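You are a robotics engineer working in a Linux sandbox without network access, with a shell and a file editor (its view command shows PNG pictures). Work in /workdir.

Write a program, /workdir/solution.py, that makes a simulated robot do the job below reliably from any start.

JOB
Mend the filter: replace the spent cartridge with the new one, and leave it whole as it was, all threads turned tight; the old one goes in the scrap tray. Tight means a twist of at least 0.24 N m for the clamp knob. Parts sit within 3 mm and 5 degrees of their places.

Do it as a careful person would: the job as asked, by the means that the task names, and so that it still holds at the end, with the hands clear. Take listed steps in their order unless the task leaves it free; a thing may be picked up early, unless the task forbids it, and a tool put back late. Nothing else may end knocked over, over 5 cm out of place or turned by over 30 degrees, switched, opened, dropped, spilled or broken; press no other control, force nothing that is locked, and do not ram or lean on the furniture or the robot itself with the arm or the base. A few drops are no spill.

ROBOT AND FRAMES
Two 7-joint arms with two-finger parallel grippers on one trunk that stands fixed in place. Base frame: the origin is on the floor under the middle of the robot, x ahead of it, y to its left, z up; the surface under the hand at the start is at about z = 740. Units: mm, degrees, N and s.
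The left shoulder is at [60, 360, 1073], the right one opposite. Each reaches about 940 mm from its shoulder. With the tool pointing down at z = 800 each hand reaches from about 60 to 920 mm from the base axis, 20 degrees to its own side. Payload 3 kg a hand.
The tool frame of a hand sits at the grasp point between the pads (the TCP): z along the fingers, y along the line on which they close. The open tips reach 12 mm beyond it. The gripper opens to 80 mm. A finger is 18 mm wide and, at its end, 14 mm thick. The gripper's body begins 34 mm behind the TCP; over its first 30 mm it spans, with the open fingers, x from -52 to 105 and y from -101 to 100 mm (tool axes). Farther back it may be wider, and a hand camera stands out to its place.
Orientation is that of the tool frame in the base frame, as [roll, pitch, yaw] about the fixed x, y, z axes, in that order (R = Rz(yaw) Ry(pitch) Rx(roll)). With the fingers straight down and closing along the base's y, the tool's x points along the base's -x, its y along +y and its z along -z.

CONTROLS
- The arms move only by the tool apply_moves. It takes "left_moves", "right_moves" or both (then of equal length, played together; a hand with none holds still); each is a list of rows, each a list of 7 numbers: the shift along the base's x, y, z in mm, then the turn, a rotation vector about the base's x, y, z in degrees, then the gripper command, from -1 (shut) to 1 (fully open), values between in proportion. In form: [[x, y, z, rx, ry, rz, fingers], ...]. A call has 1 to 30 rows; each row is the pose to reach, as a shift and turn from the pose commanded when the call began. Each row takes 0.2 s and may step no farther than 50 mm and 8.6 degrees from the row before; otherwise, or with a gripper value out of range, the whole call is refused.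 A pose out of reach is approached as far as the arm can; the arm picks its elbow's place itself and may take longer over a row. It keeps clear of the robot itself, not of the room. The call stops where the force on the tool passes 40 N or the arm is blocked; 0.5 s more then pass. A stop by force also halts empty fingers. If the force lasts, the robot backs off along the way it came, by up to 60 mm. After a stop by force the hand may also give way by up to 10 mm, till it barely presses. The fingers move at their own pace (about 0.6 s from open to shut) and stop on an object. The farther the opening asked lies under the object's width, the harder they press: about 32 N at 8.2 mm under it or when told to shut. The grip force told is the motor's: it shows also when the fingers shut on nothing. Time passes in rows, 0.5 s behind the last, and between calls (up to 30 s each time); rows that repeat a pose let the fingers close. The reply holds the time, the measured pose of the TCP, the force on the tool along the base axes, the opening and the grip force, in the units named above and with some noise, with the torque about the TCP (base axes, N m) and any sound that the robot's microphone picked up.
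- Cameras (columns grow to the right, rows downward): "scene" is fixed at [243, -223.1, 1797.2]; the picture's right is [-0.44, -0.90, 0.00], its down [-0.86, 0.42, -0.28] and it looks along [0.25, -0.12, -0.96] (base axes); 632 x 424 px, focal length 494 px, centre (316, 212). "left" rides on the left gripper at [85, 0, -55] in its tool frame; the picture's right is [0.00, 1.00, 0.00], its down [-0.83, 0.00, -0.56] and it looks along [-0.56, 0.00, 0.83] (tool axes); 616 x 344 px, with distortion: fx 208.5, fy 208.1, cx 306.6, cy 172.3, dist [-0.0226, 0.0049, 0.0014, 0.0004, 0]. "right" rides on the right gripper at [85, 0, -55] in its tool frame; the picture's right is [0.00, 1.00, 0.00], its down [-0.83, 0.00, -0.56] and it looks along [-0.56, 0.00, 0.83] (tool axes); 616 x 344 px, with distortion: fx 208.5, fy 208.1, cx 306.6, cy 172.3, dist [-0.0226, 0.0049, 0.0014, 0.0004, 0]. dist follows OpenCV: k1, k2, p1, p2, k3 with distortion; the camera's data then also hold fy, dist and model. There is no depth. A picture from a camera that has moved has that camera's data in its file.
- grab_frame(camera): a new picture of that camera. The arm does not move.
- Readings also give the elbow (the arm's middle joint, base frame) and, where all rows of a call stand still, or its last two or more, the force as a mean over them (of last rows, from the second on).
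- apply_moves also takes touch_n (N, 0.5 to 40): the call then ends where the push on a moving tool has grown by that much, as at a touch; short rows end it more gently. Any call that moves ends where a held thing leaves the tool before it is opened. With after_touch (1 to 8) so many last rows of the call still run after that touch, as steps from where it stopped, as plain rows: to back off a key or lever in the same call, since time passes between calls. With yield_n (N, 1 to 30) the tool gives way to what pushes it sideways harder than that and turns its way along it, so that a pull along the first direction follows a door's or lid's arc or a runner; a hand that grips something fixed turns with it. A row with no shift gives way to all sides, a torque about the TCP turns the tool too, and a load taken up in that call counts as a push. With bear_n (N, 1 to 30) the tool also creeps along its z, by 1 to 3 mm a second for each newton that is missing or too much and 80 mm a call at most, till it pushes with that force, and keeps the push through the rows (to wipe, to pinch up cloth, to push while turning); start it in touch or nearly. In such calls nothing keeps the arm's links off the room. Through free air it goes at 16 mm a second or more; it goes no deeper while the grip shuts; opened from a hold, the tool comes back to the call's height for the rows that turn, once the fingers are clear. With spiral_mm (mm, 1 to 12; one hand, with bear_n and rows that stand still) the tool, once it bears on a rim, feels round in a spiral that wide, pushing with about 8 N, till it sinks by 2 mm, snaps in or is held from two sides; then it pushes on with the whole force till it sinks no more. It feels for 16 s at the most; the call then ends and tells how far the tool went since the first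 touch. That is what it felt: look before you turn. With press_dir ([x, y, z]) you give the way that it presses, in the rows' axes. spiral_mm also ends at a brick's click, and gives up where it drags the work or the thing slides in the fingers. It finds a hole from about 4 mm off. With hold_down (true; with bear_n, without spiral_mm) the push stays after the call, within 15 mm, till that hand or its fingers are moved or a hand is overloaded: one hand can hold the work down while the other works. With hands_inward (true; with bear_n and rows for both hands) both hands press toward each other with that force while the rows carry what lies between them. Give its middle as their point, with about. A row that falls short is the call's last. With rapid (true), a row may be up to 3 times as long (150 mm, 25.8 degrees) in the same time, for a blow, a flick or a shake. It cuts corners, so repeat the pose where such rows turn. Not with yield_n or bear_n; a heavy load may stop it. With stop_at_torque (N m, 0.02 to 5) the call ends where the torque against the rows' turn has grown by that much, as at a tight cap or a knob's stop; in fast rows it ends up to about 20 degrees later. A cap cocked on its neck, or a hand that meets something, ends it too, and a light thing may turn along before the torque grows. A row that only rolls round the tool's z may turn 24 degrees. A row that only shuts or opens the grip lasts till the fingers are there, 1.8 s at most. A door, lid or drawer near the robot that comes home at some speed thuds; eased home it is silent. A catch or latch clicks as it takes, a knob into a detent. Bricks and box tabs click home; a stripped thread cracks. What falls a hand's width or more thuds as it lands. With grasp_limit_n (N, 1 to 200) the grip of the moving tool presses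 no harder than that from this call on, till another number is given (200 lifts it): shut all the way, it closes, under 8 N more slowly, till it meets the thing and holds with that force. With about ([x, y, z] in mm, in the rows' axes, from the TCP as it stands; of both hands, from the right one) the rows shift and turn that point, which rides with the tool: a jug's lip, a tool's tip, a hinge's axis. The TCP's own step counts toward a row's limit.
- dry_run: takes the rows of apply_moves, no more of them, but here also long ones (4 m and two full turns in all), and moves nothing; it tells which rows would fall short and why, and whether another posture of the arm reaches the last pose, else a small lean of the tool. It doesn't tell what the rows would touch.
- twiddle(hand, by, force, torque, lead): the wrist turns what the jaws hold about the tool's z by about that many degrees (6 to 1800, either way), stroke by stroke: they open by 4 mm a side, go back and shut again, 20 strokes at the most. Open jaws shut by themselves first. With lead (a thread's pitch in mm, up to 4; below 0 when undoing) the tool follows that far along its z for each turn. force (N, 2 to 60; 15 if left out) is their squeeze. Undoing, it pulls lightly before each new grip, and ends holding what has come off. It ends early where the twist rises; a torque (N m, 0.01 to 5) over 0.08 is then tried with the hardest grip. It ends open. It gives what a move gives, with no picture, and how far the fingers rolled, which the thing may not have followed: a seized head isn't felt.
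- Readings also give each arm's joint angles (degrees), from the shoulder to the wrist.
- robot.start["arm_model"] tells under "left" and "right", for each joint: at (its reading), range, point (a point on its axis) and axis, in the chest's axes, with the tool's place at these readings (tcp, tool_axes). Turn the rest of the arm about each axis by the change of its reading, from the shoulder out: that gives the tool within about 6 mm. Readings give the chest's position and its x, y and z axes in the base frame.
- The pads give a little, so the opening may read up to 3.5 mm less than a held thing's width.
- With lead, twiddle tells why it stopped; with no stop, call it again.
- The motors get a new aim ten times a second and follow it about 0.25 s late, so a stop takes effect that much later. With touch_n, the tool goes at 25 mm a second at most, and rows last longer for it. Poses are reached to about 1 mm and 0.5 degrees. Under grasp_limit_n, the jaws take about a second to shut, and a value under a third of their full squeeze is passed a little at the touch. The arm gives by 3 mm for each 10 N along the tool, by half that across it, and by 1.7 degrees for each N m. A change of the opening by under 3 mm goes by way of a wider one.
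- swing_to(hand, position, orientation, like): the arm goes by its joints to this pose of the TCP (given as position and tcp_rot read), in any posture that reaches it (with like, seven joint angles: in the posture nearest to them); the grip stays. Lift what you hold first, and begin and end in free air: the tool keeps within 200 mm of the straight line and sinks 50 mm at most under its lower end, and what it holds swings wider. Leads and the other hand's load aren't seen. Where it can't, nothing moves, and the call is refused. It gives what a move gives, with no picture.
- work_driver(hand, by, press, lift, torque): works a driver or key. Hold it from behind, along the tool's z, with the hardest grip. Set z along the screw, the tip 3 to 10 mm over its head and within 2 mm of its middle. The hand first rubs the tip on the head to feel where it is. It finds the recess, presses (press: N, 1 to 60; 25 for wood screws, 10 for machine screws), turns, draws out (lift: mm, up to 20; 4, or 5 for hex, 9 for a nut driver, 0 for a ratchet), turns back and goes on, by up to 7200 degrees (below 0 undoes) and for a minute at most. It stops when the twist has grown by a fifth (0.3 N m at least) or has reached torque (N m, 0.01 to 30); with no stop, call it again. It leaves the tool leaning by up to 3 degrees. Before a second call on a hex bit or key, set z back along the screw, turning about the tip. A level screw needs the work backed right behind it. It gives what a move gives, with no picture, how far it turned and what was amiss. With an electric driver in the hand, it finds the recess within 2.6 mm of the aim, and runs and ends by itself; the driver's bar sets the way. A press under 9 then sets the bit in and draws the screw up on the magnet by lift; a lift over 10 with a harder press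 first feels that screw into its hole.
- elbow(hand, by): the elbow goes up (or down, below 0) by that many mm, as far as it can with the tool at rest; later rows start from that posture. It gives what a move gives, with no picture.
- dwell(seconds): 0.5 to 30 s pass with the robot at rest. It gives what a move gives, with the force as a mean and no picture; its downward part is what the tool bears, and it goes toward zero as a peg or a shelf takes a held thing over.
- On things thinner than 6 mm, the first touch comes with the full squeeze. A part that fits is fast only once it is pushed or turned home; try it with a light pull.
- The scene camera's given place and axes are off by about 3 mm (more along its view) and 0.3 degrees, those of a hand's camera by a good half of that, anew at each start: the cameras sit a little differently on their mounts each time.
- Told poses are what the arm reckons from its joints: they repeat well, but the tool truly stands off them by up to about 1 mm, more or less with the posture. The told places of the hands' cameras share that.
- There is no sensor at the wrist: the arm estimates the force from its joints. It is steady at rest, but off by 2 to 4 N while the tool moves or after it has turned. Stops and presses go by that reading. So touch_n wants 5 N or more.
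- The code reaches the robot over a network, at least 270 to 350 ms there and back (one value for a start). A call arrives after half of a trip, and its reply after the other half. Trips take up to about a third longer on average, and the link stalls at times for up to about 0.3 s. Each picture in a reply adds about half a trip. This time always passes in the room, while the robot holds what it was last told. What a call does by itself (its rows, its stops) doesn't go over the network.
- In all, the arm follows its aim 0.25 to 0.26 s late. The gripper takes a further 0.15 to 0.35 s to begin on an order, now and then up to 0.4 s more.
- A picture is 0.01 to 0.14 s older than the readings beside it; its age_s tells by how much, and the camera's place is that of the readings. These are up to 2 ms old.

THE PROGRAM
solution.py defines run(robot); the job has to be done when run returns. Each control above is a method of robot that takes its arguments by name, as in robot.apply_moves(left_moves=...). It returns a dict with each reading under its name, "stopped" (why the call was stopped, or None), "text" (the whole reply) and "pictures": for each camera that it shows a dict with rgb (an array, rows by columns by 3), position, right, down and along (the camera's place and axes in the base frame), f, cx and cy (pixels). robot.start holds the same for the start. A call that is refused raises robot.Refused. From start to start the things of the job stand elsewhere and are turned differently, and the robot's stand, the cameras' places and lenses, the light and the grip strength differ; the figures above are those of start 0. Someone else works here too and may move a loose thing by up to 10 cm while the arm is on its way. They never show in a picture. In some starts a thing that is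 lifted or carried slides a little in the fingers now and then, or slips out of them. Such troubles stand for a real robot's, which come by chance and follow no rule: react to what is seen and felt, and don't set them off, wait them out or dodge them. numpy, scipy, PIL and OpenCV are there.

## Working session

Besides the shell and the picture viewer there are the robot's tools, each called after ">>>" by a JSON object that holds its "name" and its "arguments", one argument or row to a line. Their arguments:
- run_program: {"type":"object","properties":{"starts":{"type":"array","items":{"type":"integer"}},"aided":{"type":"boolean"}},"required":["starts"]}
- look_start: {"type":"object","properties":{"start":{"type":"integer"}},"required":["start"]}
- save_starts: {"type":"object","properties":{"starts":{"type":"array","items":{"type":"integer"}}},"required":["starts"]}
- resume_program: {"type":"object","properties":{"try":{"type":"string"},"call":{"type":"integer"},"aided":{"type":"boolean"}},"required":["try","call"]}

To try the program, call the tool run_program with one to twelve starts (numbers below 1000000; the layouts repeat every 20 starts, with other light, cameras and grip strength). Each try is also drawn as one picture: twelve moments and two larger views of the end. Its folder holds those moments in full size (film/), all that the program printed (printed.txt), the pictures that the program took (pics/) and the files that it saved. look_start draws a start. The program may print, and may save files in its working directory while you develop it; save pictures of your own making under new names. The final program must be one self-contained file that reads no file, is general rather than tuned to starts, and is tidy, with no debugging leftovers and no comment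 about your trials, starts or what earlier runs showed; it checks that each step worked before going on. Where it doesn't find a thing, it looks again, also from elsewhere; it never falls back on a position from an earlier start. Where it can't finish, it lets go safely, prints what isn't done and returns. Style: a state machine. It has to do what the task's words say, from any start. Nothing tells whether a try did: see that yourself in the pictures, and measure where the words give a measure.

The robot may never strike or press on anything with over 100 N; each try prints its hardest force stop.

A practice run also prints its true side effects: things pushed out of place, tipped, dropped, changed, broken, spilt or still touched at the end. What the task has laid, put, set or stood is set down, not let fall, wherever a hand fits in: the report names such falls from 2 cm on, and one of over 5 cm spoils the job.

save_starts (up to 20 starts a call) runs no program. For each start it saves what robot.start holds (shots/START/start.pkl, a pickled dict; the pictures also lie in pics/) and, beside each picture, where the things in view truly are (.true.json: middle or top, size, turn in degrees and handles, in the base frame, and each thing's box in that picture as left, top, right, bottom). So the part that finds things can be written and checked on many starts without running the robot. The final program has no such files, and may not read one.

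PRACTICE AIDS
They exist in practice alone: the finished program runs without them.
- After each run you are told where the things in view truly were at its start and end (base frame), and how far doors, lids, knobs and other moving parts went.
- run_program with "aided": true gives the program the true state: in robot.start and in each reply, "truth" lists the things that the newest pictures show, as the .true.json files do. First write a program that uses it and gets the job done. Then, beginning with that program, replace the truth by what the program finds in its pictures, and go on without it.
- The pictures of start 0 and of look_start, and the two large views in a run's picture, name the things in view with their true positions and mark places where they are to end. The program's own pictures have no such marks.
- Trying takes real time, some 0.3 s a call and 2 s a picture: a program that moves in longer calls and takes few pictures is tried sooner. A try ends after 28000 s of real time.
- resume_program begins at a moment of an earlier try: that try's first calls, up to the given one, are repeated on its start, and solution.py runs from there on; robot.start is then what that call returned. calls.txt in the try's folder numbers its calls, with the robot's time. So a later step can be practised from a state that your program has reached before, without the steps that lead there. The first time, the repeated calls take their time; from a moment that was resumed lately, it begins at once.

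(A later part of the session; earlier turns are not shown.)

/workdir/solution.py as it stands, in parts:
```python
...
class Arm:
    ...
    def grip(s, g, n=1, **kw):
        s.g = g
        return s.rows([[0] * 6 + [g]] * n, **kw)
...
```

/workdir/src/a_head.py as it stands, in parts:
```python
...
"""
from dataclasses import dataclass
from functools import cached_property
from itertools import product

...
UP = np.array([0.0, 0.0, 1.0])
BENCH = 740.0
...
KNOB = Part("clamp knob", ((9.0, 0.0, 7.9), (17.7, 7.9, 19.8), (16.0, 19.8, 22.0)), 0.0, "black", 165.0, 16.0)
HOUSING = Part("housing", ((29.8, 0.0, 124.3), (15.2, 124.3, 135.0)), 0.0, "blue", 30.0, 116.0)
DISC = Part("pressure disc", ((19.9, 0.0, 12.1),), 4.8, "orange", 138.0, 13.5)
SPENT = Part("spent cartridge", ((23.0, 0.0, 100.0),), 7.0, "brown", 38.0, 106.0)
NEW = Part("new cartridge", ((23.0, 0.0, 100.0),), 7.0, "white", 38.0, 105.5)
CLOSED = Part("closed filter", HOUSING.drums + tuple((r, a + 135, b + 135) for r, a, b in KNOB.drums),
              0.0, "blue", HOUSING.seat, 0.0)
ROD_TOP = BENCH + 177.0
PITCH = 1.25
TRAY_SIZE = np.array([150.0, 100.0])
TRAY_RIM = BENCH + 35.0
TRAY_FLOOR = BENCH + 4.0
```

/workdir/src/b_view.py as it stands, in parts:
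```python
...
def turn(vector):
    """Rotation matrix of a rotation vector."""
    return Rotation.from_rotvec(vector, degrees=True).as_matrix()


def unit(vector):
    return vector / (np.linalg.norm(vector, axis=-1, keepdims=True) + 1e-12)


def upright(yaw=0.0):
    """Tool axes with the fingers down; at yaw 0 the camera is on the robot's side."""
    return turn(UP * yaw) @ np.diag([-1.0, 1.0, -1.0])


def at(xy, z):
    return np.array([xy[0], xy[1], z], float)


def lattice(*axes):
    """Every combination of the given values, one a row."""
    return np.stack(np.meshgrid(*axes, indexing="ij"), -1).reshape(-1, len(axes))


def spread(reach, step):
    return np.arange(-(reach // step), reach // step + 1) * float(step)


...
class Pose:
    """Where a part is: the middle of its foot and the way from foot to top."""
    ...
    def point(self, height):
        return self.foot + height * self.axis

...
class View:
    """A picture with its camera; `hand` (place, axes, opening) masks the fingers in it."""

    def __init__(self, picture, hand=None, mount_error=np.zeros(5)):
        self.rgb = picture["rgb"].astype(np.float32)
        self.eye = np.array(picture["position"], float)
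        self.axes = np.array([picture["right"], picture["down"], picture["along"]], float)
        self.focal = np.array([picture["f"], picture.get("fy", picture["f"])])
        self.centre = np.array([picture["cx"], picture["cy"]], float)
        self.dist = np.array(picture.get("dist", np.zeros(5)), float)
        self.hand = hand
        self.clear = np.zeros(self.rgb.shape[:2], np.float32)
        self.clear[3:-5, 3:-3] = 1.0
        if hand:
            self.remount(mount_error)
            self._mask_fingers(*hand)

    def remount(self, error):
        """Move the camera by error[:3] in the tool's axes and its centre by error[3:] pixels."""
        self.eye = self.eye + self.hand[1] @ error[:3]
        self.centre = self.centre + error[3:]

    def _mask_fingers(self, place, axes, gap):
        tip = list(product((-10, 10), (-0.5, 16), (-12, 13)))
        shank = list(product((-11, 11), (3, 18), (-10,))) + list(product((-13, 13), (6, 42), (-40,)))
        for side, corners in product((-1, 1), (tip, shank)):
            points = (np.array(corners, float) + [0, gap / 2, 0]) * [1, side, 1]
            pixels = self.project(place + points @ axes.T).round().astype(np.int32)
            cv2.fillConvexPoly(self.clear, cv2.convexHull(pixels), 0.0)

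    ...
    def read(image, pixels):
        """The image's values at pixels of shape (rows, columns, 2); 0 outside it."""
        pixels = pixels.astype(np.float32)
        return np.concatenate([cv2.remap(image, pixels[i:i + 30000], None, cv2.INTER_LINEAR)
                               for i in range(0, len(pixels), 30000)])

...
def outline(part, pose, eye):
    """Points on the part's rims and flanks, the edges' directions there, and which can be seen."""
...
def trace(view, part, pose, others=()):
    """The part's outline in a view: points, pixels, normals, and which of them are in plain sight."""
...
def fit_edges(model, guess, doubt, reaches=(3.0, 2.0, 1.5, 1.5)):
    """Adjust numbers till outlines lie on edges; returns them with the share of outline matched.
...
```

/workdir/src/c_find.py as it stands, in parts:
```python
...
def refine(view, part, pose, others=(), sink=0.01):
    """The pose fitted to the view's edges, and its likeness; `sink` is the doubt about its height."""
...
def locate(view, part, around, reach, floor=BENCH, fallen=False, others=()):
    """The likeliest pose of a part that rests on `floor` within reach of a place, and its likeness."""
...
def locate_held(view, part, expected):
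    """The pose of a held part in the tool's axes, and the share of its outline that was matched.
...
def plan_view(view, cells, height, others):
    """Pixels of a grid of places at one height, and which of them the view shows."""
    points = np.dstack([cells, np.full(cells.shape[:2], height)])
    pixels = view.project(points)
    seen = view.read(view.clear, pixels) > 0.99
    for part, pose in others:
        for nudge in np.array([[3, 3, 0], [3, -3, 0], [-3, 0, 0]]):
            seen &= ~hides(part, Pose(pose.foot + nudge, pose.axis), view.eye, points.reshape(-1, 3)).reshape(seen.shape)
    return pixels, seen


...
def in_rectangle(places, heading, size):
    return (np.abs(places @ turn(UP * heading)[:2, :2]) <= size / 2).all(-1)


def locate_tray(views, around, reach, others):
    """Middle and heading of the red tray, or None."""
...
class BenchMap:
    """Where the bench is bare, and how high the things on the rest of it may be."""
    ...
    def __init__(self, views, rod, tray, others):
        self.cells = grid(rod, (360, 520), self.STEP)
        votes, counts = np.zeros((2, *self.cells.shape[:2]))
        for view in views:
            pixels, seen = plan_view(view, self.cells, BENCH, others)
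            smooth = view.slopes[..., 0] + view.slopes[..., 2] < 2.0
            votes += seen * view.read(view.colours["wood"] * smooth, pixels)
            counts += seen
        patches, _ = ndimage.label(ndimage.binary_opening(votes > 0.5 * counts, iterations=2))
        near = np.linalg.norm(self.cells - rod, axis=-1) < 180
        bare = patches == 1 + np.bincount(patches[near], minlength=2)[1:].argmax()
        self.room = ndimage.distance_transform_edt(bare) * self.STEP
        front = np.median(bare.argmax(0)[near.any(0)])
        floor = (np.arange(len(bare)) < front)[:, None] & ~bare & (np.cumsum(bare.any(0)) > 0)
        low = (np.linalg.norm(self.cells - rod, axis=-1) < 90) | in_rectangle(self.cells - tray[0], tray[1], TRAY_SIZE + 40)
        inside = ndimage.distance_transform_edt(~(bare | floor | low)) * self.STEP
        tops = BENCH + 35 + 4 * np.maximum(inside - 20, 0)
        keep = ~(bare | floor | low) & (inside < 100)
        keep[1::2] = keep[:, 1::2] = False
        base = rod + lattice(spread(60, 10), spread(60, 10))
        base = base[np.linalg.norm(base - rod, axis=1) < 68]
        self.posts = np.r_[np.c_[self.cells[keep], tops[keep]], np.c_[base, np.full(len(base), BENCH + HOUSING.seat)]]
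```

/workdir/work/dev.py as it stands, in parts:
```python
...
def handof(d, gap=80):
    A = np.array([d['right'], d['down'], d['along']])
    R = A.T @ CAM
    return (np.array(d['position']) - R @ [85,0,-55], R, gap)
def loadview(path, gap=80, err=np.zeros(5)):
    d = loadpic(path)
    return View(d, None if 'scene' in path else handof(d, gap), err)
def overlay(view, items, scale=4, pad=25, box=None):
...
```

View /workdir/work/m.png

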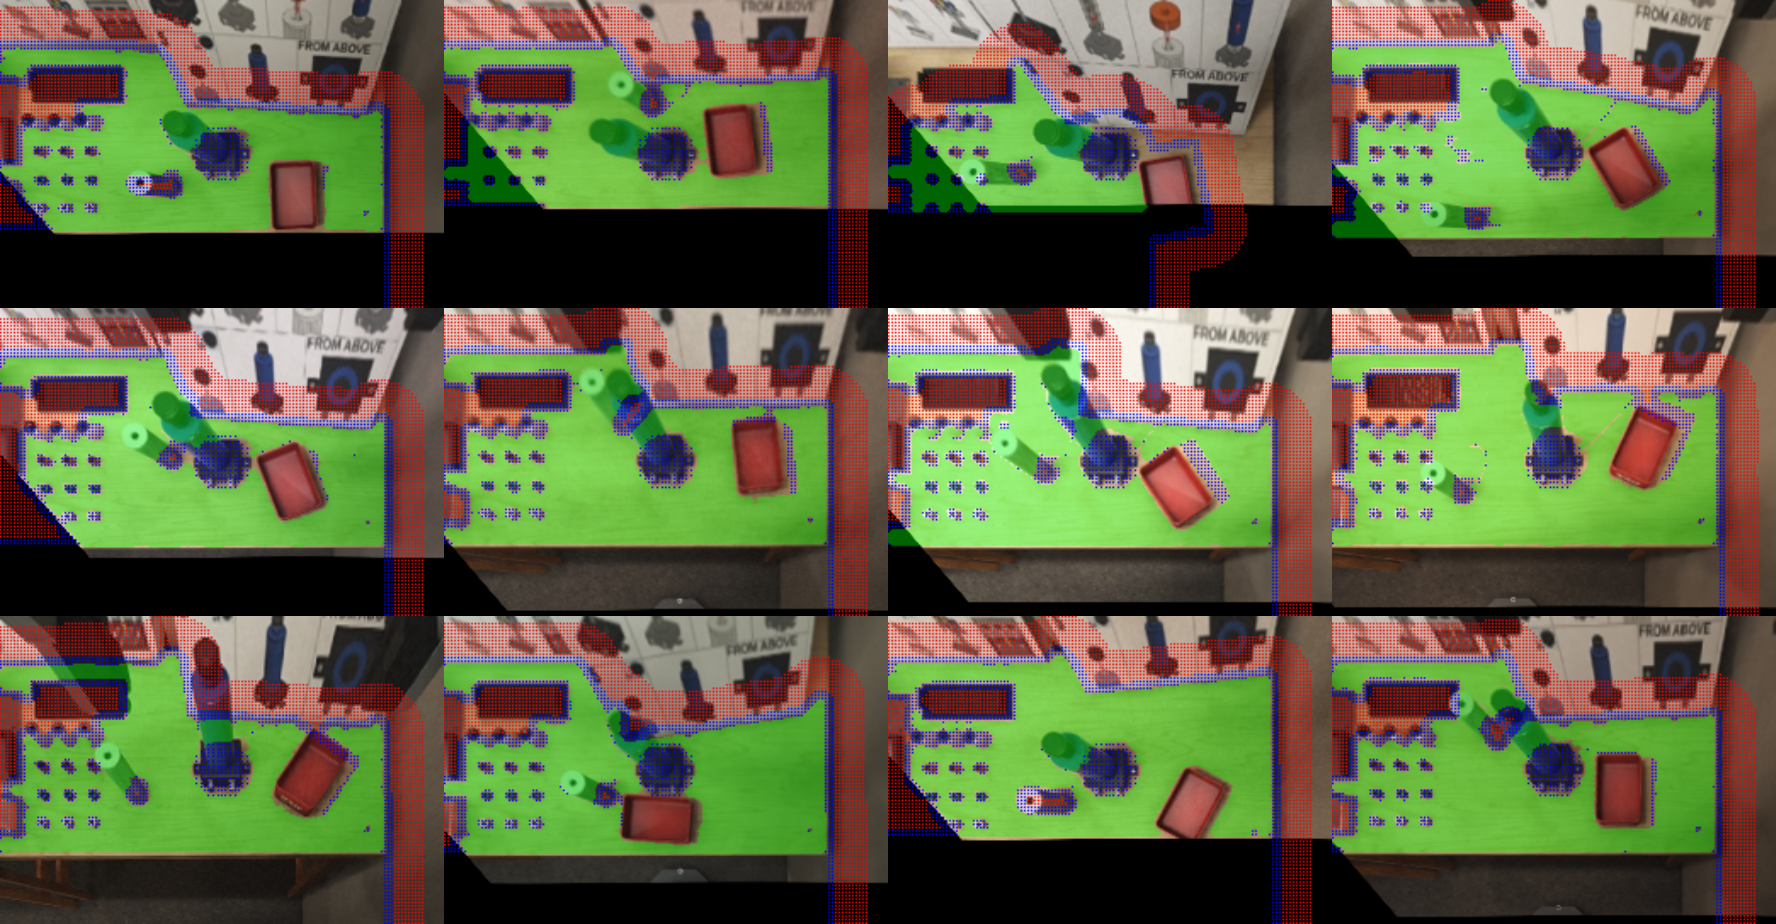

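```bash
cd /workdir; python3 - <<'EOF'
s=open('src/c_find.py').read()
s=s.replace('''        inside = ndimage.distance_transform_edt(~(bare''','''        for part, pose in others:
            low |= np.linalg.norm(self.cells - pose.foot[:2], axis=-1) < part.radius + 12
        inside = ndimage.distance_transform_edt(~(bare''')
open('src/c_find.py','w').write(s)
EOF
cat > src/d_arm.py <<'EOF'

# ---------------------------------------------------------------- the arm

class Dropped(Exception):
    """The held part has left the fingers."""


class Stuck(Exception):
    """The job cannot go on."""


class Arm:
    """One arm, moved to absolute poses; `aim` is the pose last commanded."""

    def __init__(self, robot, side):
        self.robot, self.side, self.reply = robot, side, robot.start
        self.shoulder = np.array([60.0, 360.0 if side == "left" else -360.0])
        self.aim, self.aim_axes = self.place, self.axes
        self.opening = 80.0
        self.load = None
        self.mount_error = np.zeros(5)

    def reading(self, name):
        return np.array(self.reply[f"{self.side}_{name}"], float)

    @property
    def place(self):
        return self.reading("position")

    @property
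    def axes(self):
        return Rotation.from_euler("xyz", self.reading("tcp_rot"), degrees=True).as_matrix()

    @property
    def gap(self):
        return float(self.reading("finger_gap"))

    @property
    def wrist(self):
        return self.reading("joint angles")[6]

    def bearing(self, place):
        return np.degrees(np.arctan2(*(place[:2] - self.shoulder)[::-1]))

    def call(self, control, **arguments):
        self.reply = getattr(self.robot, control)(**arguments)
        if self.load and self.gap < 2 * self.load.radius - 7:
            self.aim, self.aim_axes = self.place, self.axes
            raise Dropped
        return self.reply["stopped"]

    def play(self, rows, **options):
        moves = [[*map(float, row), self.opening / 40 - 1] for row in rows]
        return self.call("apply_moves", **{f"{self.side}_moves": moves}, **options)

    def shift(self, way, spin=np.zeros(3), step=45.0, swing=8.3, **options):
        """Shift and turn the tool along a straight line; True unless something stopped it."""
        count = max(np.linalg.norm(way) / step, np.linalg.norm(spin) / swing, 0.1)
        if options:
            shares = np.linspace(0, 1, int(np.ceil(count)) + 1)
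        else:
            shares = (1 - np.cos(np.linspace(0, np.pi, int(np.ceil(count * np.pi / 2)) + 1))) / 2
        for first in range(0, len(shares) - 1, 30):
            rows = np.outer(shares[first + 1:first + 31] - shares[first], np.r_[way, spin])
            stopped = self.play(rows, **options)
            if stopped and "row's line" in stopped and not np.any(spin):
                self.aim = self.aim + unit(way) * (unit(way) @ (self.place - self.aim))
            elif stopped:
                self.aim, self.aim_axes = self.place, self.axes
            if stopped:
                return False
            self.aim, self.aim_axes = self.aim + rows[-1, :3], turn(rows[-1, 3:]) @ self.aim_axes
        return True

    def move(self, place, axes=None, step=45.0):
        """Go to a pose through free air, rolling whichever way keeps the wrist within its range."""
        axes = self.aim_axes if axes is None else axes
        spin = Rotation.from_matrix(axes @ self.aim_axes.T).as_rotvec(degrees=True)
        wrist = self.wrist - spin[2] + self.bearing(place) - self.bearing(self.aim)
        if abs(spin[2]) > 60 and not -195 < wrist < 125:
            spin -= 360 * unit(spin)
        if max(np.linalg.norm(place - self.aim), np.linalg.norm(spin)) < 0.1:
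            return True
        return self.shift(place - self.aim, spin, step)

    def feel(self, rise, step=2.0, force=6.0):
        """Go up or down by `rise`; True if the tool met something on the way."""
        return not self.shift(UP * rise, step=step, touch_n=force)

    def roll(self, angle, rise=0.0, **options):
        """Turn the upright tool anticlockwise, seen from above."""
        return self.shift(UP * rise, UP * angle, swing=23.0, grasp_limit_n=options.pop("grasp_limit_n", 200), **options)

    def fingers(self, opening, squeeze=200):
        self.opening = min(opening, 80.0)
        self.play(np.zeros((1, 6)), grasp_limit_n=squeeze)

    def look(self):
        picture = self.robot.grab_frame(camera=self.side)["pictures"][self.side]
        return View(picture, (self.place, self.axes, self.gap), self.mount_error)

    def first_view(self):
        return View(self.robot.start["pictures"][self.side], (self.place, self.axes, self.gap))

EOF
cat > src/e_job.py <<'EOF'

# ---------------------------------------------------------------- the job

PLAN = ((KNOB, "bench"), (HOUSING, "bench"), (DISC, "bench"), (SPENT, "tray"),
        (NEW, "rod"), (DISC, "rod"), (HOUSING, "rod"), (KNOB, "rod"))
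CLEAR_HEIGHT = BENCH + 205.0
STROKE = 252.0


class Job:
    """The state machine: each state is a method that returns the next one."""

    def __init__(self, robot):
        self.arm, self.idle_arm = Arm(robot, "right"), Arm(robot, "left")
        self.plan = list(PLAN)
        self.stack = [SPENT, DISC, HOUSING, KNOB]
        self.poses = {}         # of the parts that stand free
        self.yaws = {}          # of the hand as it set each part down
        self.in_hand = None     # pose of the held part in the tool's axes
        self.rod = self.tray = self.bench = self.spot = None
        self.threaded = True
        self.setbacks = {}

    # ---- what is known

    @property
    def part(self):
        return self.plan[0][0]

    @property
    def goal(self):
        return self.plan[0][1]

    def seated(self, part):
        return Pose(at(self.rod, BENCH + part.seat), UP)

    def others(self, part=None):
        """Every part but the given one, with its pose."""
        known = {**{fitted: self.seated(fitted) for fitted in self.stack}, **self.poses}
        if self.arm.load:
            known[self.arm.load] = self.held_pose()
        return [(other, pose) for other, pose in known.items() if other != part]

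    def held_pose(self):
        return Pose(self.arm.place + self.arm.axes @ self.in_hand.foot, self.arm.axes @ self.in_hand.axis)

    def setback(self, what, limit=4):
        """Count a step that did not work, and give up when it keeps failing."""
        print(what)
        self.setbacks[what] = self.setbacks.get(what, 0) + 1
        if self.setbacks[what] > limit:
            raise Stuck(what)

    # ---- room for the hand

    def obstacles(self, part):
        """Rows of x, y and top height for all that the hand must miss as it handles the part."""
        circle = np.array([[np.cos(a), np.sin(a), 0.0] for a in np.arange(12) * np.pi / 6])
        tray = lattice(np.linspace(-0.5, 0.5, 13), np.linspace(-0.5, 0.5, 9)) * TRAY_SIZE
        tray = self.tray[0] + tray[(np.abs(tray) > TRAY_SIZE / 2 - 1).any(1)] @ turn(UP * self.tray[1])[:2, :2].T
        posts = [self.bench.posts, at(self.rod, ROD_TOP) + 5 * circle, np.c_[tray, np.full(len(tray), TRAY_RIM)]]
        for other, pose in self.others(part):
            for share in (0, 0.5, 1):
                bulge = UP * other.radius * np.sin(np.radians(pose.tilt))
                posts.append(pose.point(share * other.height) + bulge + other.radius * circle)
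        return np.concatenate(posts)

    def best_yaw(self, part, place, posts, liked=0.0):
        """The yaw at which an upright hand has most room at a place, and that room."""
        posts = posts[np.linalg.norm(posts[:, :2] - place[:2], axis=1) < 190] - place
        boxes = (((-10, 10), part.radius + 26, -12.0), ((-13, 13), part.radius + 50, 10.0), ((-52, 105), 101, 34.0))
        choices = []
        for yaw in liked + spread(270, 15):
            if not -90 < yaw - self.arm.bearing(place) < 160:
                continue
            x, y, depth = (posts @ upright(yaw)).T
            room = 25.0
            for (back, front), width, underside in boxes:
                beside = np.hypot(np.maximum(np.maximum(back - x, x - front), 0), np.maximum(abs(y) - width, 0))
                room = np.min(np.maximum(beside, 2.5 * (underside + depth)), initial=room)
            choices.append((room - 0.06 * abs(yaw - liked), yaw, room))
        return max(choices)[1:]

    def free_spot(self, part):
        """A bare place on the bench where the hand can set the part down and fetch it again."""
        posts = np.r_[self.obstacles(part), at(self.tray[0], TRAY_FLOOR + SPENT.height)
                      + lattice(spread(30, 15), spread(30, 15), [0.0])]
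        cells, room = self.bench.cells[::3, ::3].reshape(-1, 2), self.bench.room[::3, ::3].ravel()
        reach = np.linalg.norm(cells - self.arm.shoulder, axis=1)
        fit = (room > part.radius + 12) & (reach > 330) & (reach < 760)
        cells, room, reach = cells[fit], room[fit], reach[fit]
        room = np.minimum(room, np.linalg.norm(cells[:, None] - posts[len(self.bench.posts):, :2], axis=-1).min(1))
        merit = (np.minimum(room, 75) - 0.15 * np.linalg.norm(cells - self.rod, axis=1)
                 - 0.5 * np.maximum(420 - reach, 0) - 0.5 * np.maximum(reach - 700, 0))
        best = (-np.inf, None)
        for i in np.argsort(-merit):
            if merit[i] + 4 * 25 <= best[0]:
                break
            _, hand_room = self.best_yaw(part, at(cells[i], BENCH + part.grip), posts)
            if hand_room > 5 and room[i] > part.radius + 12 and merit[i] + 4 * hand_room > best[0]:
                best = (merit[i] + 4 * hand_room, cells[i])
        if best[1] is None:
            raise Stuck(f"there is no free place for the {part.name}")
        return best[1]

    # ---- moving and looking

    def go(self, place, axes=None):
        while not self.arm.move(place, axes):
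            self.setback("the arm was stopped in free air", limit=2)
            self.arm.shift(UP * 20)

    def travel(self, xy, yaw=0.0, height=0.0):
        """Rise till hand and load are clear of everything, then cross to over a place."""
        clear = CLEAR_HEIGHT + max(12.0, self.in_hand.foot[2] if self.arm.load else 0.0)
        if self.arm.aim[2] < clear - 5:
            self.go(at(self.arm.aim, clear))
        self.go(at(xy, max(clear, height)), upright(yaw))

    def wide_views(self, around):
        """Pictures from high over several places near one."""
        for offset in ((-115, 160), (-115, -110), (-20, 30), (-170, 30), (-100, 280)):
            self.travel(np.maximum(around + offset, (310, -550)), height=BENCH + 390)
            yield self.arm.look()

    def spot_part(self, view, part, around, reach, fallen=False):
        """Look for a free part in a view and note its pose; True if it is there."""
        floor = TRAY_FLOOR if in_rectangle(around[:2] - self.tray[0], self.tray[1], TRAY_SIZE) else BENCH
        pose, score = locate(view, part, around, reach, floor, fallen, self.others(part))
        if score > (0.5 if reach > 30 else 0.35):
            self.poses[part] = pose
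            return True
        return False

    def follow_tray(self, view):
        """Note where the tray now is, looking from elsewhere if need be; True if it has moved."""
        before = self.tray[0]
        for view in chain([view], self.wide_views(self.rod)):
            tray = locate_tray([view], before, 150, self.others())
            if tray:
                self.tray = tray
                return np.linalg.norm(tray[0] - before) > 12
        raise Stuck("the scrap tray is not to be seen")

    def follow_parts(self, view):
        """Find again the free parts that the view shows to be gone from their places."""
        for part, pose in list(self.poses.items()):
            in_sight = trace(view, part, pose, self.others(part))[3].sum() / outline(part, pose, view.eye)[2].sum()
            middle = pose.point(part.height / 2)
            if in_sight > 0.8 and not self.spot_part(view, part, middle, 0, pose.tilt > 45):
                self.search(part, middle, [view])

    def search(self, part, around, views=()):
        self.poses.pop(part, None)
        for view in chain(views, self.wide_views(self.rod)):
            if self.spot_part(view, part, around, 130) or self.spot_part(view, part, around, 400, fallen=True):
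                return
        raise Stuck(f"the {part.name} is not to be seen")

    def measure_hold(self):
        """Look how the held part sits in the fingers now; returns the view."""
        view = self.arm.look()
        pose, share = locate_held(view, self.part, self.in_hand)
        if share > 0.25:
            self.in_hand = pose
        return view

    def bring_foot(self, place, yaw):
        """Move the held part's foot to a place, with the part upright."""
        axes = upright(yaw)
        axes = Rotation.align_vectors([UP], [axes @ self.in_hand.axis])[0].as_matrix() @ axes
        self.go(place - axes @ self.in_hand.foot, axes)

    def let_go(self):
        part, self.arm.load = self.arm.load, None
        self.arm.fingers(2 * part.radius + 20)

    # ---- states

    def find_filter(self):
        """Park the left arm and find the filter."""
        views = [self.arm.first_view(), self.idle_arm.first_view()]
        self.idle_arm.move(at(self.idle_arm.aim, BENCH + 470))
        if not self.idle_arm.move(at((340, 470), BENCH + 470)):
            raise Stuck("the left arm cannot be parked")
        middle = self.arm.shoulder + (480, 100)
        for view in chain(views, self.wide_views(middle)):
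            pose, score = locate(view, CLOSED, middle, 350, BENCH + CLOSED.seat)
            if score > 0.58:
                self.rod = pose.foot[:2]
                return self.survey
        raise Stuck("the filter is not to be seen")

    def survey(self):
        """Find the new cartridge and the tray, and map the bench."""
        views = []
        for view in self.wide_views(self.rod):
            views.append(view)
            pose, score = locate(view, CLOSED, self.rod, 30, BENCH + CLOSED.seat)
            if score > 0.5:
                self.rod = pose.foot[:2]
            self.tray = locate_tray(views, self.rod, 350, self.others())
            if self.tray and len(views) > 1:
                pose, score = max((locate(v, NEW, self.rod, 400, others=self.others()) for v in views[-2:]),
                                  key=lambda found: found[1])
                if score > 0.55:
                    self.poses[NEW] = pose
                    self.bench = BenchMap(views, self.rod, self.tray, self.others())
                    return self.calibrate
        raise Stuck("the new cartridge or the scrap tray is not to be seen")

    def calibrate(self):
        """Look at the filter from all round, for the rod's axis and the camera's true seat."""
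        views = []
        for yaw, height in ((0, 260), (150, 215), (40, 215), (-80, 215)):
            self.go(at(self.rod, BENCH + height))
            self.arm.roll(self.arm.wrist + yaw)
            views.append(self.arm.look())
            pose, score = locate(views[-1], CLOSED, self.rod, 10, BENCH + CLOSED.seat)
            if score < 0.35:
                self.setback("the filter is not clear in the picture", limit=2)
                return self.calibrate
            views[-1].seen_at = pose.foot[:2]
        rows = np.concatenate([np.c_[np.eye(2), -view.hand[1][:2, :2]] for view in views])
        rough = np.linalg.lstsq(rows, np.concatenate([view.seen_at for view in views]), rcond=None)[0]

        def model(numbers):
            axis = turn([*numbers[7:], 0.0]) @ UP
            pose = Pose(at(numbers, ROD_TOP) - axis * (ROD_TOP - BENCH - CLOSED.seat), axis)
            return [(view.remounted(numbers[2:7]), CLOSED, pose, ()) for view in views]

        numbers, share = fit_edges(model, [*rough, 0, 0, 0, 0, 0], (3, 3, 2, 2, 1.5, 0.7, 0.7, 0.15, 0.15),
                                   (4.0, 3.0, 2.0, 2.0, 1.5, 1.5))
        if share < 0.35:
            self.setback("the filter is not clear in the picture", limit=2)
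            return self.calibrate
        self.rod, self.arm.mount_error = numbers[:2], numbers[2:7]
        return self.take

    def take(self):
        """Close the fingers on the next part, wherever it is."""
        part = self.part
        self.arm.opening = min(2 * part.radius + 20, 80.0)
        if part in self.stack:
            place = self.seated(part).point(part.grip)
            self.travel(place)
            self.go(at(place, max(place[2] + 20, ROD_TOP - 10)))
        else:
            place = self.approach(part)
            if place is None:
                return self.take
        if self.arm.feel(place[2] - self.arm.aim[2], step=4.0, force=7.0) and self.arm.place[2] > place[2] + 2:
            self.setback(f"the fingers met something on the way to the {part.name}")
            return self.take
        self.arm.fingers(0)
        if abs(self.arm.gap + 0.8 - 2 * part.radius) > 3:
            self.arm.fingers(2 * part.radius + 20)
            self.setback(f"the fingers missed the {part.name}")
            return self.take
        self.in_hand = Pose(UP * (part.grip + self.arm.place[2] - place[2]), -UP)
        return self.unscrew if part == KNOB and self.threaded else self.lift

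    def approach(self, part):
        """Bring the open fingers just over a free part; returns where to grip, or None if it has moved."""
        place = self.poses[part].point(part.grip)
        yaw, _ = self.best_yaw(part, place, self.obstacles(part), self.yaws.get(part, 0.0))
        self.travel(place, yaw)
        for hover in (45.0, 20.0):
            view = self.arm.look()
            if not self.spot_part(view, part, place, 0):
                self.search(part, place, [view])
            if hover > 30:
                self.follow_parts(view)
            place = self.poses[part].point(part.grip)
            if (np.linalg.norm((place - self.arm.aim)[:2]) > 15
                    or self.best_yaw(part, place, self.obstacles(part), yaw)[0] != yaw):
                self.setback(f"things near the {part.name} have moved", limit=6)
                return None
            self.go(at(place, max(place[2], self.poses[part].point(part.height)[2]) + hover))
        return place

    def unscrew(self):
        """Undo the knob stroke by stroke till a light pull lifts it."""
        for _ in range(14):
            self.arm.fingers(2 * KNOB.radius + 11)
            self.arm.roll(self.arm.wrist - 88)
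            self.arm.fingers(0)
            height = self.arm.aim[2] + PITCH * STROKE / 360
            self.arm.roll(STROKE, PITCH * STROKE / 360)
            if not self.arm.feel(4.0, step=1.5):
                self.threaded = False
                return self.lift
            self.go(at(self.rod, height))
        raise Stuck("the clamp knob does not come off")

    def lift(self):
        """Take the gripped part straight up, clear of the rod."""
        part = self.arm.load = self.part
        self.poses.pop(part, None)
        if part in self.stack:
            self.stack.remove(part)
            if not self.arm.move(self.arm.aim + UP * (CLEAR_HEIGHT - self.held_pose().foot[2]), step=20.0):
                raise Stuck(f"the {part.name} does not come off the rod")
        return {"rod": self.fit, "bench": self.put_on_bench, "tray": self.put_in_tray}[self.goal]

    def put_on_bench(self):
        """Carry the held part to a free place."""
        part = self.part
        spot = self.free_spot(part)
        place = at(spot, BENCH + part.grip)
        yaw, room = self.best_yaw(part, place, self.obstacles(part))
        self.travel(spot, yaw)
        view = self.measure_hold()
        self.follow_parts(view)
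        self.tray = locate_tray([view], self.tray[0], 120, self.others()) or self.tray
        new_yaw, new_room = self.best_yaw(part, place, self.obstacles(part), yaw)
        if new_room < min(room, 15) - 3:
            self.setback("the chosen place is no longer free")
            return self.put_on_bench
        self.spot = at(spot, BENCH), new_yaw
        return self.set_down

    def put_in_tray(self):
        """Carry the held part over the middle of the tray."""
        for _ in range(4):
            yaw, _ = self.best_yaw(self.part, at(self.tray[0], TRAY_FLOOR + self.part.grip), self.obstacles(self.part))
            self.travel(self.tray[0], yaw)
            view = self.measure_hold()
            self.follow_parts(view)
            if not self.follow_tray(view):
                break
        self.spot = at(self.tray[0], TRAY_FLOOR), yaw
        return self.set_down

    def set_down(self):
        """Lower the held part till it stands, let go and see that it is there."""
        part, (spot, yaw) = self.part, self.spot
        self.travel(spot, yaw)
        self.bring_foot(spot + UP * 15, yaw)
        self.arm.feel(-20.0)
        if abs(self.held_pose().foot[2] - spot[2]) > 4:
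            self.measure_hold()
        if self.held_pose().foot[2] > spot[2] + 4:
            self.setback(f"the {part.name} did not come down to its place")
            return self.lift
        self.let_go()
        self.go(self.arm.aim + UP * 70)
        self.yaws[part] = yaw
        if not self.spot_part(self.arm.look(), part, spot, 10):
            self.search(part, spot)
        return self.next_step

    def fit(self):
        """Lower the held part over the rod onto its seat."""
        part = self.part
        rest = ROD_TOP - 5 if part == KNOB else BENCH + part.seat
        self.travel(self.rod)
        height = ROD_TOP + 6
        for attempt in range(6):
            self.measure_hold()
            self.bring_foot(at(self.rod, height), 0.0)
            for stop, step in ((ROD_TOP - 4, 1.5), (rest + 28, 5.0), (rest - 4, 2.0)):
                if height > stop + 2 and self.arm.feel(stop - height, step):
                    break
                height = min(height, stop)
            if self.held_pose().foot[2] > rest + 1.8 and attempt % 2:
                self.arm.play(np.zeros((3, 6)), bear_n=6, spiral_mm=4)
                self.arm.aim, self.arm.aim_axes = self.arm.place, self.arm.axes
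                self.arm.feel(rest - 4 - self.held_pose().foot[2], 3.0, force=8.0)
            if self.held_pose().foot[2] < rest + 1.8:
                return self.screw_on if part == KNOB else self.check_seat
            print(f"the {part.name} caught on its way down")
            self.arm.shift(UP * 5)
            height = self.held_pose().foot[2]
        raise Stuck(f"the {part.name} does not go onto the rod")

    def seat_error(self, part, pose):
        """From over the rod: how far the part stands off the given pose, or infinity if it isn't seen."""
        self.travel(self.rod)
        found, score = refine(self.arm.look(), part, pose, sink=3.0)
        return np.linalg.norm(found.foot - pose.foot) if score > 0.3 else np.inf

    def check_seat(self):
        """Let go of the fitted part and see that it sits in its place."""
        part = self.part
        self.let_go()
        self.stack.append(part)
        if self.seat_error(part, self.seated(part)) > 2.8:
            self.setback(f"the {part.name} is not on its seat", limit=2)
            return self.take
        return self.next_step

    def screw_on(self):
        """Start the knob on the thread and run it down with a light grip."""
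        self.arm.load = None
        self.stack.append(KNOB)
        top = self.arm.aim[2]
        drop = self.held_pose().foot[2] - self.seated(KNOB).foot[2]
        for stroke in range(int(7.0 / PITCH * 360 / STROKE)):
            self.arm.fingers(2 * KNOB.radius + 11)
            self.arm.roll(self.arm.wrist + STROKE - 88)
            self.arm.fingers(0, squeeze=14)
            if not self.arm.roll(-STROKE, -PITCH * STROKE / 360 - (0.8 if stroke == 0 else 0), grasp_limit_n=14, stop_at_torque=0.6):
                break
        self.threaded = True
        return self.tighten

    def tighten(self):
        """Turn the knob till the twist is well over what is asked."""
        self.arm.fingers(2 * KNOB.radius + 11)
        self.arm.roll(self.arm.wrist + 60)
        for _ in range(4):
            stopped = self.arm.call("twiddle", hand="right", by=720, force=30, torque=0.4, lead=PITCH)
            self.arm.aim, self.arm.aim_axes = self.arm.place, self.arm.axes
            if stopped and "torque" in stopped:
                break
        self.arm.opening = 60.0
        if self.seat_error(CLOSED, self.seated(CLOSED)) > 2 or self.seat_error(KNOB, self.seated(KNOB)) > 2:
            raise Stuck("the clamp knob is not home")
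        return self.next_step

    def next_step(self):
        self.plan.pop(0)
        return self.take if self.plan else self.finish

    def finish(self):
        self.travel(self.rod + (-60, 0), height=BENCH + 350)
        print("done")

    def recover(self):
        part, self.arm.load = self.arm.load, None
        around = self.held_pose().foot
        self.setback(f"the {part.name} slipped out of the fingers")
        self.arm.fingers(80)
        self.travel(around)
        view = self.arm.look()
        if np.linalg.norm(around[:2] - self.rod) < 15 and refine(view, part, self.seated(part), sink=3.0)[1] > 0.4:
            self.stack.append(part)
            return self.take
        self.search(part, around, [view])
        if self.poses[part].tilt > 45:
            raise Stuck(f"the {part.name} lies on its side")
        return self.take

    def run(self):
        state = self.find_filter
        while state:
            try:
                state = state()
            except Dropped:
                state = self.recover
            except Stuck as reason:
                print("not done:", reason)
                state = None


def run(robot):
    Job(robot).run()
EOF
python3 - <<'EOF'
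s=open('/workdir/src/a_head.py').read()
s=s.replace("from itertools import product","from itertools import chain, product").replace("from dataclasses","from copy import copy\nfrom dataclasses")
open('/workdir/src/a_head.py','w').write(s)
s=open('/workdir/src/b_view.py').read()
s=s.replace('''    def __init__(self, picture, hand=None, mount_error=np.zeros(5)):''','''    def __init__(self, picture, hand):''')
s=s.replace('''        if hand:
            self.remount(mount_error)
            self._mask_fingers(*hand)

    def remount(self, error):
        """Move the camera by error[:3] in the tool's axes and its centre by error[3:] pixels."""
        self.eye = self.eye + self.hand[1] @ error[:3]
        self.centre = self.centre + error[3:]
''','''        self._mask_fingers(*hand)

    def remounted(self, error):
        """The view with its camera moved by error[:3] in the tool's axes, its centre by error[3:] pixels."""
        view = copy(self)
        view.eye, view.centre = self.eye + self.hand[1] @ error[:3], self.centre + error[3:]
        return view
''')
open('/workdir/src/b_view.py','w').write(s)
s=open('/workdir/src/d_arm.py').read()
s=s.replace("self.gap), self.mount_error)","self.gap)).remounted(self.mount_error)")
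open('/workdir/src/d_arm.py','w').write(s)
s=open('/workdir/work/dev.py').read()
s=s.replace("return View(d, None if 'scene' in path else handof(d, gap), err)","return View(d, handof(d, gap)).remounted(np.array(err,float))")
open('/workdir/work/dev.py','w').write(s)
EOF
cat > work/debug.py <<'EOF'


# ======== development logging only ========
import functools as _ft, traceback as _tb
np.set_printoptions(precision=2, suppress=True, linewidth=200)
_LOG = []
_NAMES = {'clamp knob': 'clamp knob', 'housing': 'filter housing', 'pressure disc': 'pressure disc', 'spent cartridge': 'spent cartridge', 'new cartridge': 'new cartridge', 'closed filter': 'filter housing'}
_S = {'truth': [], 't': 0, 'n': 0, 'pic': 0}
def _log(*a): _LOG.append('%3d %5.1f ' % (_S['n'], _S['t']) + ' '.join(str(x) for x in a))
def _true(part):
    for t in _S['truth']:
        if t['name'] == _NAMES[part.name]: return 'TRUE %s foot %s tilt %s' % (t['centre'], t['foot_top_z'][0], t['tilt'])
    return ''
_print = print
def print(*a): _log('PRINT', *a); _print(*a)
class _Robot:
    def __init__(s, r): s.r = r; s.start = r.start; s.Refused = r.Refused; _S['truth'] = r.start.get('truth', [])
    def __getattr__(s, name):
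        def f(**kw):
            rep = getattr(s.r, name)(**kw)
            _S['n'] += 1; _S['t'] = rep.get('time', _S['t']); _S['truth'] = rep.get('truth', _S['truth'])
            if name == 'grab_frame': _S['pic'] += 1; _log('  pic #%d' % _S['pic'])
            elif 'right_position' in rep:
                k = 'left' if 'left_moves' in kw or kw.get('hand') == 'left' else 'right'
                extra = [x[:110] for x in rep['text'].split('\n') if not x.startswith(('left', 'right', 'chest', 'time'))]
                rows = kw.get(k + '_moves')
                job = _S.get('job'); held = job and job.arm.load
                _log('  mv', name if not rows else '%d' % len(rows), k[0], rep[k + '_position'], rep[k + '_tcp_rot'], 'F', rep[k + '_force'], 'gap', rep[k + '_finger_gap'], rep[k + '_gripper_force'], 'q', [round(q) for q in rep[k + '_joint angles']], 'el', round(rep[k + '_elbow'][1]), ' | '.join(extra).replace("(right hand): the force on the tool changed by as much as was asked; the commanded pose now", "TOUCH"), _true(held) if held else '')
            return rep
        return f
def _wrap(name, fmt):
    f = globals()[name]
    def g(*a, **k):
        r = f(*a, **k); _log(' ', name, fmt(r, *a, **k)); return r
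    globals()[name] = g
_wrap('locate', lambda r, v, part, around, reach, *a, **k: '%s reach %d -> %s %.2f %s' % (part.name, reach, r[0] and '%s %s' % (r[0].foot, r[0].axis), r[1], _true(part)))
def _fh(r, v, part, *a):
    p, R, _ = v.hand
    return '%s foot %s swing %.1f roll %.1f share %.2f centre %s %s' % (part.name, r[0].foot, np.degrees(np.arctan2(r[0].axis[0], -r[0].axis[2])), np.degrees(np.arcsin(r[0].axis[1])), r[1], p + R @ r[0].point(part.height / 2), _true(part))
_wrap('locate_held', _fh)
_wrap('locate_tray', lambda r, *a, **k: '%s %s' % (r, [(t['top'], t['yaw']) for t in _S['truth'] if t['name'] == 'scrap tray' and 'top' in t]))
def _wrapm(name, show=False):
    f = getattr(Job, name)
    @_ft.wraps(f)
    def g(self, *a, **k):
        _S['job'] = self
        if not show: _log('STATE', name, self.plan and (self.part.name, self.goal))
        r = f(self, *a, **k)
        if show: _log(' ', name, r)
        if name == 'calibrate': _log('  CAL', self.rod, self.arm.mount_error, _true(CLOSED))
        return r
    setattr(Job, name, g)
for _n in 'find_filter survey calibrate take unscrew lift put_on_bench put_in_tray set_down fit check_seat screw_on start_thread run_down tighten finish recover stand_up take_fallen inspect give_up turn_over'.split():
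    if hasattr(Job, _n): _wrapm(_n)
for _n in 'free_spot seat_error'.split():
    if hasattr(Job, _n): _wrapm(_n, True)
_run = run
def run(robot):
    try:
        _run(_Robot(robot))
    except Exception:
        print(_tb.format_exc())
    finally:
        open('log.txt', 'w').write('\n'.join(_LOG) + '\n')
EOF
cat > build.sh <<'EOF'
#!/bin/bash
cd /workdir
if [ "$1" = final ]; then cat src/*.py > solution.py; else cat src/*.py work/debug.py $1 > solution.py; fi
python3 -c "import solution" && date
EOF
chmod +x build.sh; ./build.sh
```

```text
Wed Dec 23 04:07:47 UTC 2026
```

>>> {"name": "run_program", "arguments": {
  "starts": [4],
  "aided": true
}}

```text
start 4: the program ran to its end; ended at 524 s after 243 calls; force stops 0; side effects: none; picture: runs/009_start4/film.png
truly, at the start (base frame, mm): new cartridge middle [443.0, 18.0, 790.0], turned -104.0 degrees; filter housing middle [490.0, -185.0, 837.0], turned -90.0 degrees; clamp knob middle [490.0, -185.0, 916.0], turned -90.0 degrees; scrap tray top [404.0, -323.0, 744.0], turned 100.0 degrees; water filter leaflet middle [645.0, -295.0, 873.0], turned -93.0 degrees; scrap tray middle [404.0, -323.0, 757.0], turned -80.0 degrees; tap bonnet middle [560.0, 114.0, 755.0], turned 90.0 degrees
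truly, at the end (base frame, mm): new cartridge middle [490.0, -185.0, 828.0], turned -89.0 degrees; filter housing middle [490.0, -184.0, 837.0], turned -90.0 degrees; clamp knob middle [490.0, -185.0, 916.0], turned 161.0 degrees; spent cartridge middle [403.0, -324.0, 794.0], turned -90.0 degrees; scrap tray top [404.0, -323.0, 744.0], turned 100.0 degrees; water filter leaflet middle [645.0, -295.0, 873.0], turned -93.0 degrees; scrap tray middle [404.0, -323.0, 757.0], turned -80.0 degrees
the pressure disc caught on its way down
the pressure disc caught on its way down
the clamp knob caught on its way down
done
```

```bash
cd /workdir && ls && wc -l src/* work/debug.py && cat src/a_head.py src/d_arm.py
```

```text
build.sh
pics
runs
shots
solution.py
src
start0
work
   54 src/a_head.py
  266 src/b_view.py
  159 src/c_find.py
  104 src/d_arm.py
  458 src/e_job.py
   64 work/debug.py
 1105 total
"""Change the cartridge of the bench water filter.

From the base up, the filter's tie rod carries cartridge, pressure disc, housing
and clamp knob. The right hand takes the stack apart, puts the spent cartridge
in the scrap tray, rebuilds the stack round the new one and tightens the knob.
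Units are mm, degrees and N, in the base frame.
"""
from copy import copy
from dataclasses import dataclass
from functools import cached_property
from itertools import chain, product

import cv2
import numpy as np
from scipy import ndimage
from scipy.spatial.transform import Rotation

UP = np.array([0.0, 0.0, 1.0])
BENCH = 740.0


@dataclass(frozen=True)
class Part:
    """A round part, described along its axis from its foot up."""
    name: str
    drums: tuple    # (radius, from, to) of each of its cylinders
    bore: float     # radius of the countersunk hole at both ends; 0 if the ends differ
    colour: str
    seat: float     # height of its foot over the bench when it is fitted
    grip: float     # height of the TCP over its foot when it is held

    @property
    def radius(self):
        return max(drum[0] for drum in self.drums)

    @property
    def height(self):
        return self.drums[-1][2]


KNOB = Part("clamp knob", ((9.0, 0.0, 7.9), (17.7, 7.9, 19.8), (16.0, 19.8, 22.0)), 0.0, "black", 165.0, 16.0)
HOUSING = Part("housing", ((29.8, 0.0, 124.3), (15.2, 124.3, 135.0)), 0.0, "blue", 30.0, 116.0)
DISC = Part("pressure disc", ((19.9, 0.0, 12.1),), 4.8, "orange", 138.0, 13.5)
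SPENT = Part("spent cartridge", ((23.0, 0.0, 100.0),), 7.0, "brown", 38.0, 106.0)
NEW = Part("new cartridge", ((23.0, 0.0, 100.0),), 7.0, "white", 38.0, 105.5)
CLOSED = Part("closed filter", HOUSING.drums + tuple((r, a + 135, b + 135) for r, a, b in KNOB.drums),
              0.0, "blue", HOUSING.seat, 0.0)

ROD_TOP = BENCH + 177.0
PITCH = 1.25
TRAY_SIZE = np.array([150.0, 100.0])
TRAY_RIM = BENCH + 35.0
TRAY_FLOOR = BENCH + 4.0


# ---------------------------------------------------------------- the arm

class Dropped(Exception):
    """The held part has left the fingers."""


class Stuck(Exception):
    """The job cannot go on."""


class Arm:
    """One arm, moved to absolute poses; `aim` is the pose last commanded."""

    def __init__(self, robot, side):
        self.robot, self.side, self.reply = robot, side, robot.start
        self.shoulder = np.array([60.0, 360.0 if side == "left" else -360.0])
        self.aim, self.aim_axes = self.place, self.axes
        self.opening = 80.0
        self.load = None
        self.mount_error = np.zeros(5)

    def reading(self, name):
        return np.array(self.reply[f"{self.side}_{name}"], float)

    @property
    def place(self):
        return self.reading("position")

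    @property
    def axes(self):
        return Rotation.from_euler("xyz", self.reading("tcp_rot"), degrees=True).as_matrix()

    @property
    def gap(self):
        return float(self.reading("finger_gap"))

    @property
    def wrist(self):
        return self.reading("joint angles")[6]

    def bearing(self, place):
        return np.degrees(np.arctan2(*(place[:2] - self.shoulder)[::-1]))

    def call(self, control, **arguments):
        self.reply = getattr(self.robot, control)(**arguments)
        if self.load and self.gap < 2 * self.load.radius - 7:
            self.aim, self.aim_axes = self.place, self.axes
            raise Dropped
        return self.reply["stopped"]

    def play(self, rows, **options):
        moves = [[*map(float, row), self.opening / 40 - 1] for row in rows]
        return self.call("apply_moves", **{f"{self.side}_moves": moves}, **options)

    def shift(self, way, spin=np.zeros(3), step=45.0, swing=8.3, **options):
        """Shift and turn the tool along a straight line; True unless something stopped it."""
        count = max(np.linalg.norm(way) / step, np.linalg.norm(spin) / swing, 0.1)
        if options:
            shares = np.linspace(0, 1, int(np.ceil(count)) + 1)
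        else:
            shares = (1 - np.cos(np.linspace(0, np.pi, int(np.ceil(count * np.pi / 2)) + 1))) / 2
        for first in range(0, len(shares) - 1, 30):
            rows = np.outer(shares[first + 1:first + 31] - shares[first], np.r_[way, spin])
            stopped = self.play(rows, **options)
            if stopped and "row's line" in stopped and not np.any(spin):
                self.aim = self.aim + unit(way) * (unit(way) @ (self.place - self.aim))
            elif stopped:
                self.aim, self.aim_axes = self.place, self.axes
            if stopped:
                return False
            self.aim, self.aim_axes = self.aim + rows[-1, :3], turn(rows[-1, 3:]) @ self.aim_axes
        return True

    def move(self, place, axes=None, step=45.0):
        """Go to a pose through free air, rolling whichever way keeps the wrist within its range."""
        axes = self.aim_axes if axes is None else axes
        spin = Rotation.from_matrix(axes @ self.aim_axes.T).as_rotvec(degrees=True)
        wrist = self.wrist - spin[2] + self.bearing(place) - self.bearing(self.aim)
        if abs(spin[2]) > 60 and not -195 < wrist < 125:
            spin -= 360 * unit(spin)
        if max(np.linalg.norm(place - self.aim), np.linalg.norm(spin)) < 0.1:
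            return True
        return self.shift(place - self.aim, spin, step)

    def feel(self, rise, step=2.0, force=6.0):
        """Go up or down by `rise`; True if the tool met something on the way."""
        return not self.shift(UP * rise, step=step, touch_n=force)

    def roll(self, angle, rise=0.0, **options):
        """Turn the upright tool anticlockwise, seen from above."""
        return self.shift(UP * rise, UP * angle, swing=23.0, grasp_limit_n=options.pop("grasp_limit_n", 200), **options)

    def fingers(self, opening, squeeze=200):
        self.opening = min(opening, 80.0)
        self.play(np.zeros((1, 6)), grasp_limit_n=squeeze)

    def look(self):
        picture = self.robot.grab_frame(camera=self.side)["pictures"][self.side]
        return View(picture, (self.place, self.axes, self.gap)).remounted(self.mount_error)

    def first_view(self):
        return View(self.robot.start["pictures"][self.side], (self.place, self.axes, self.gap))
```

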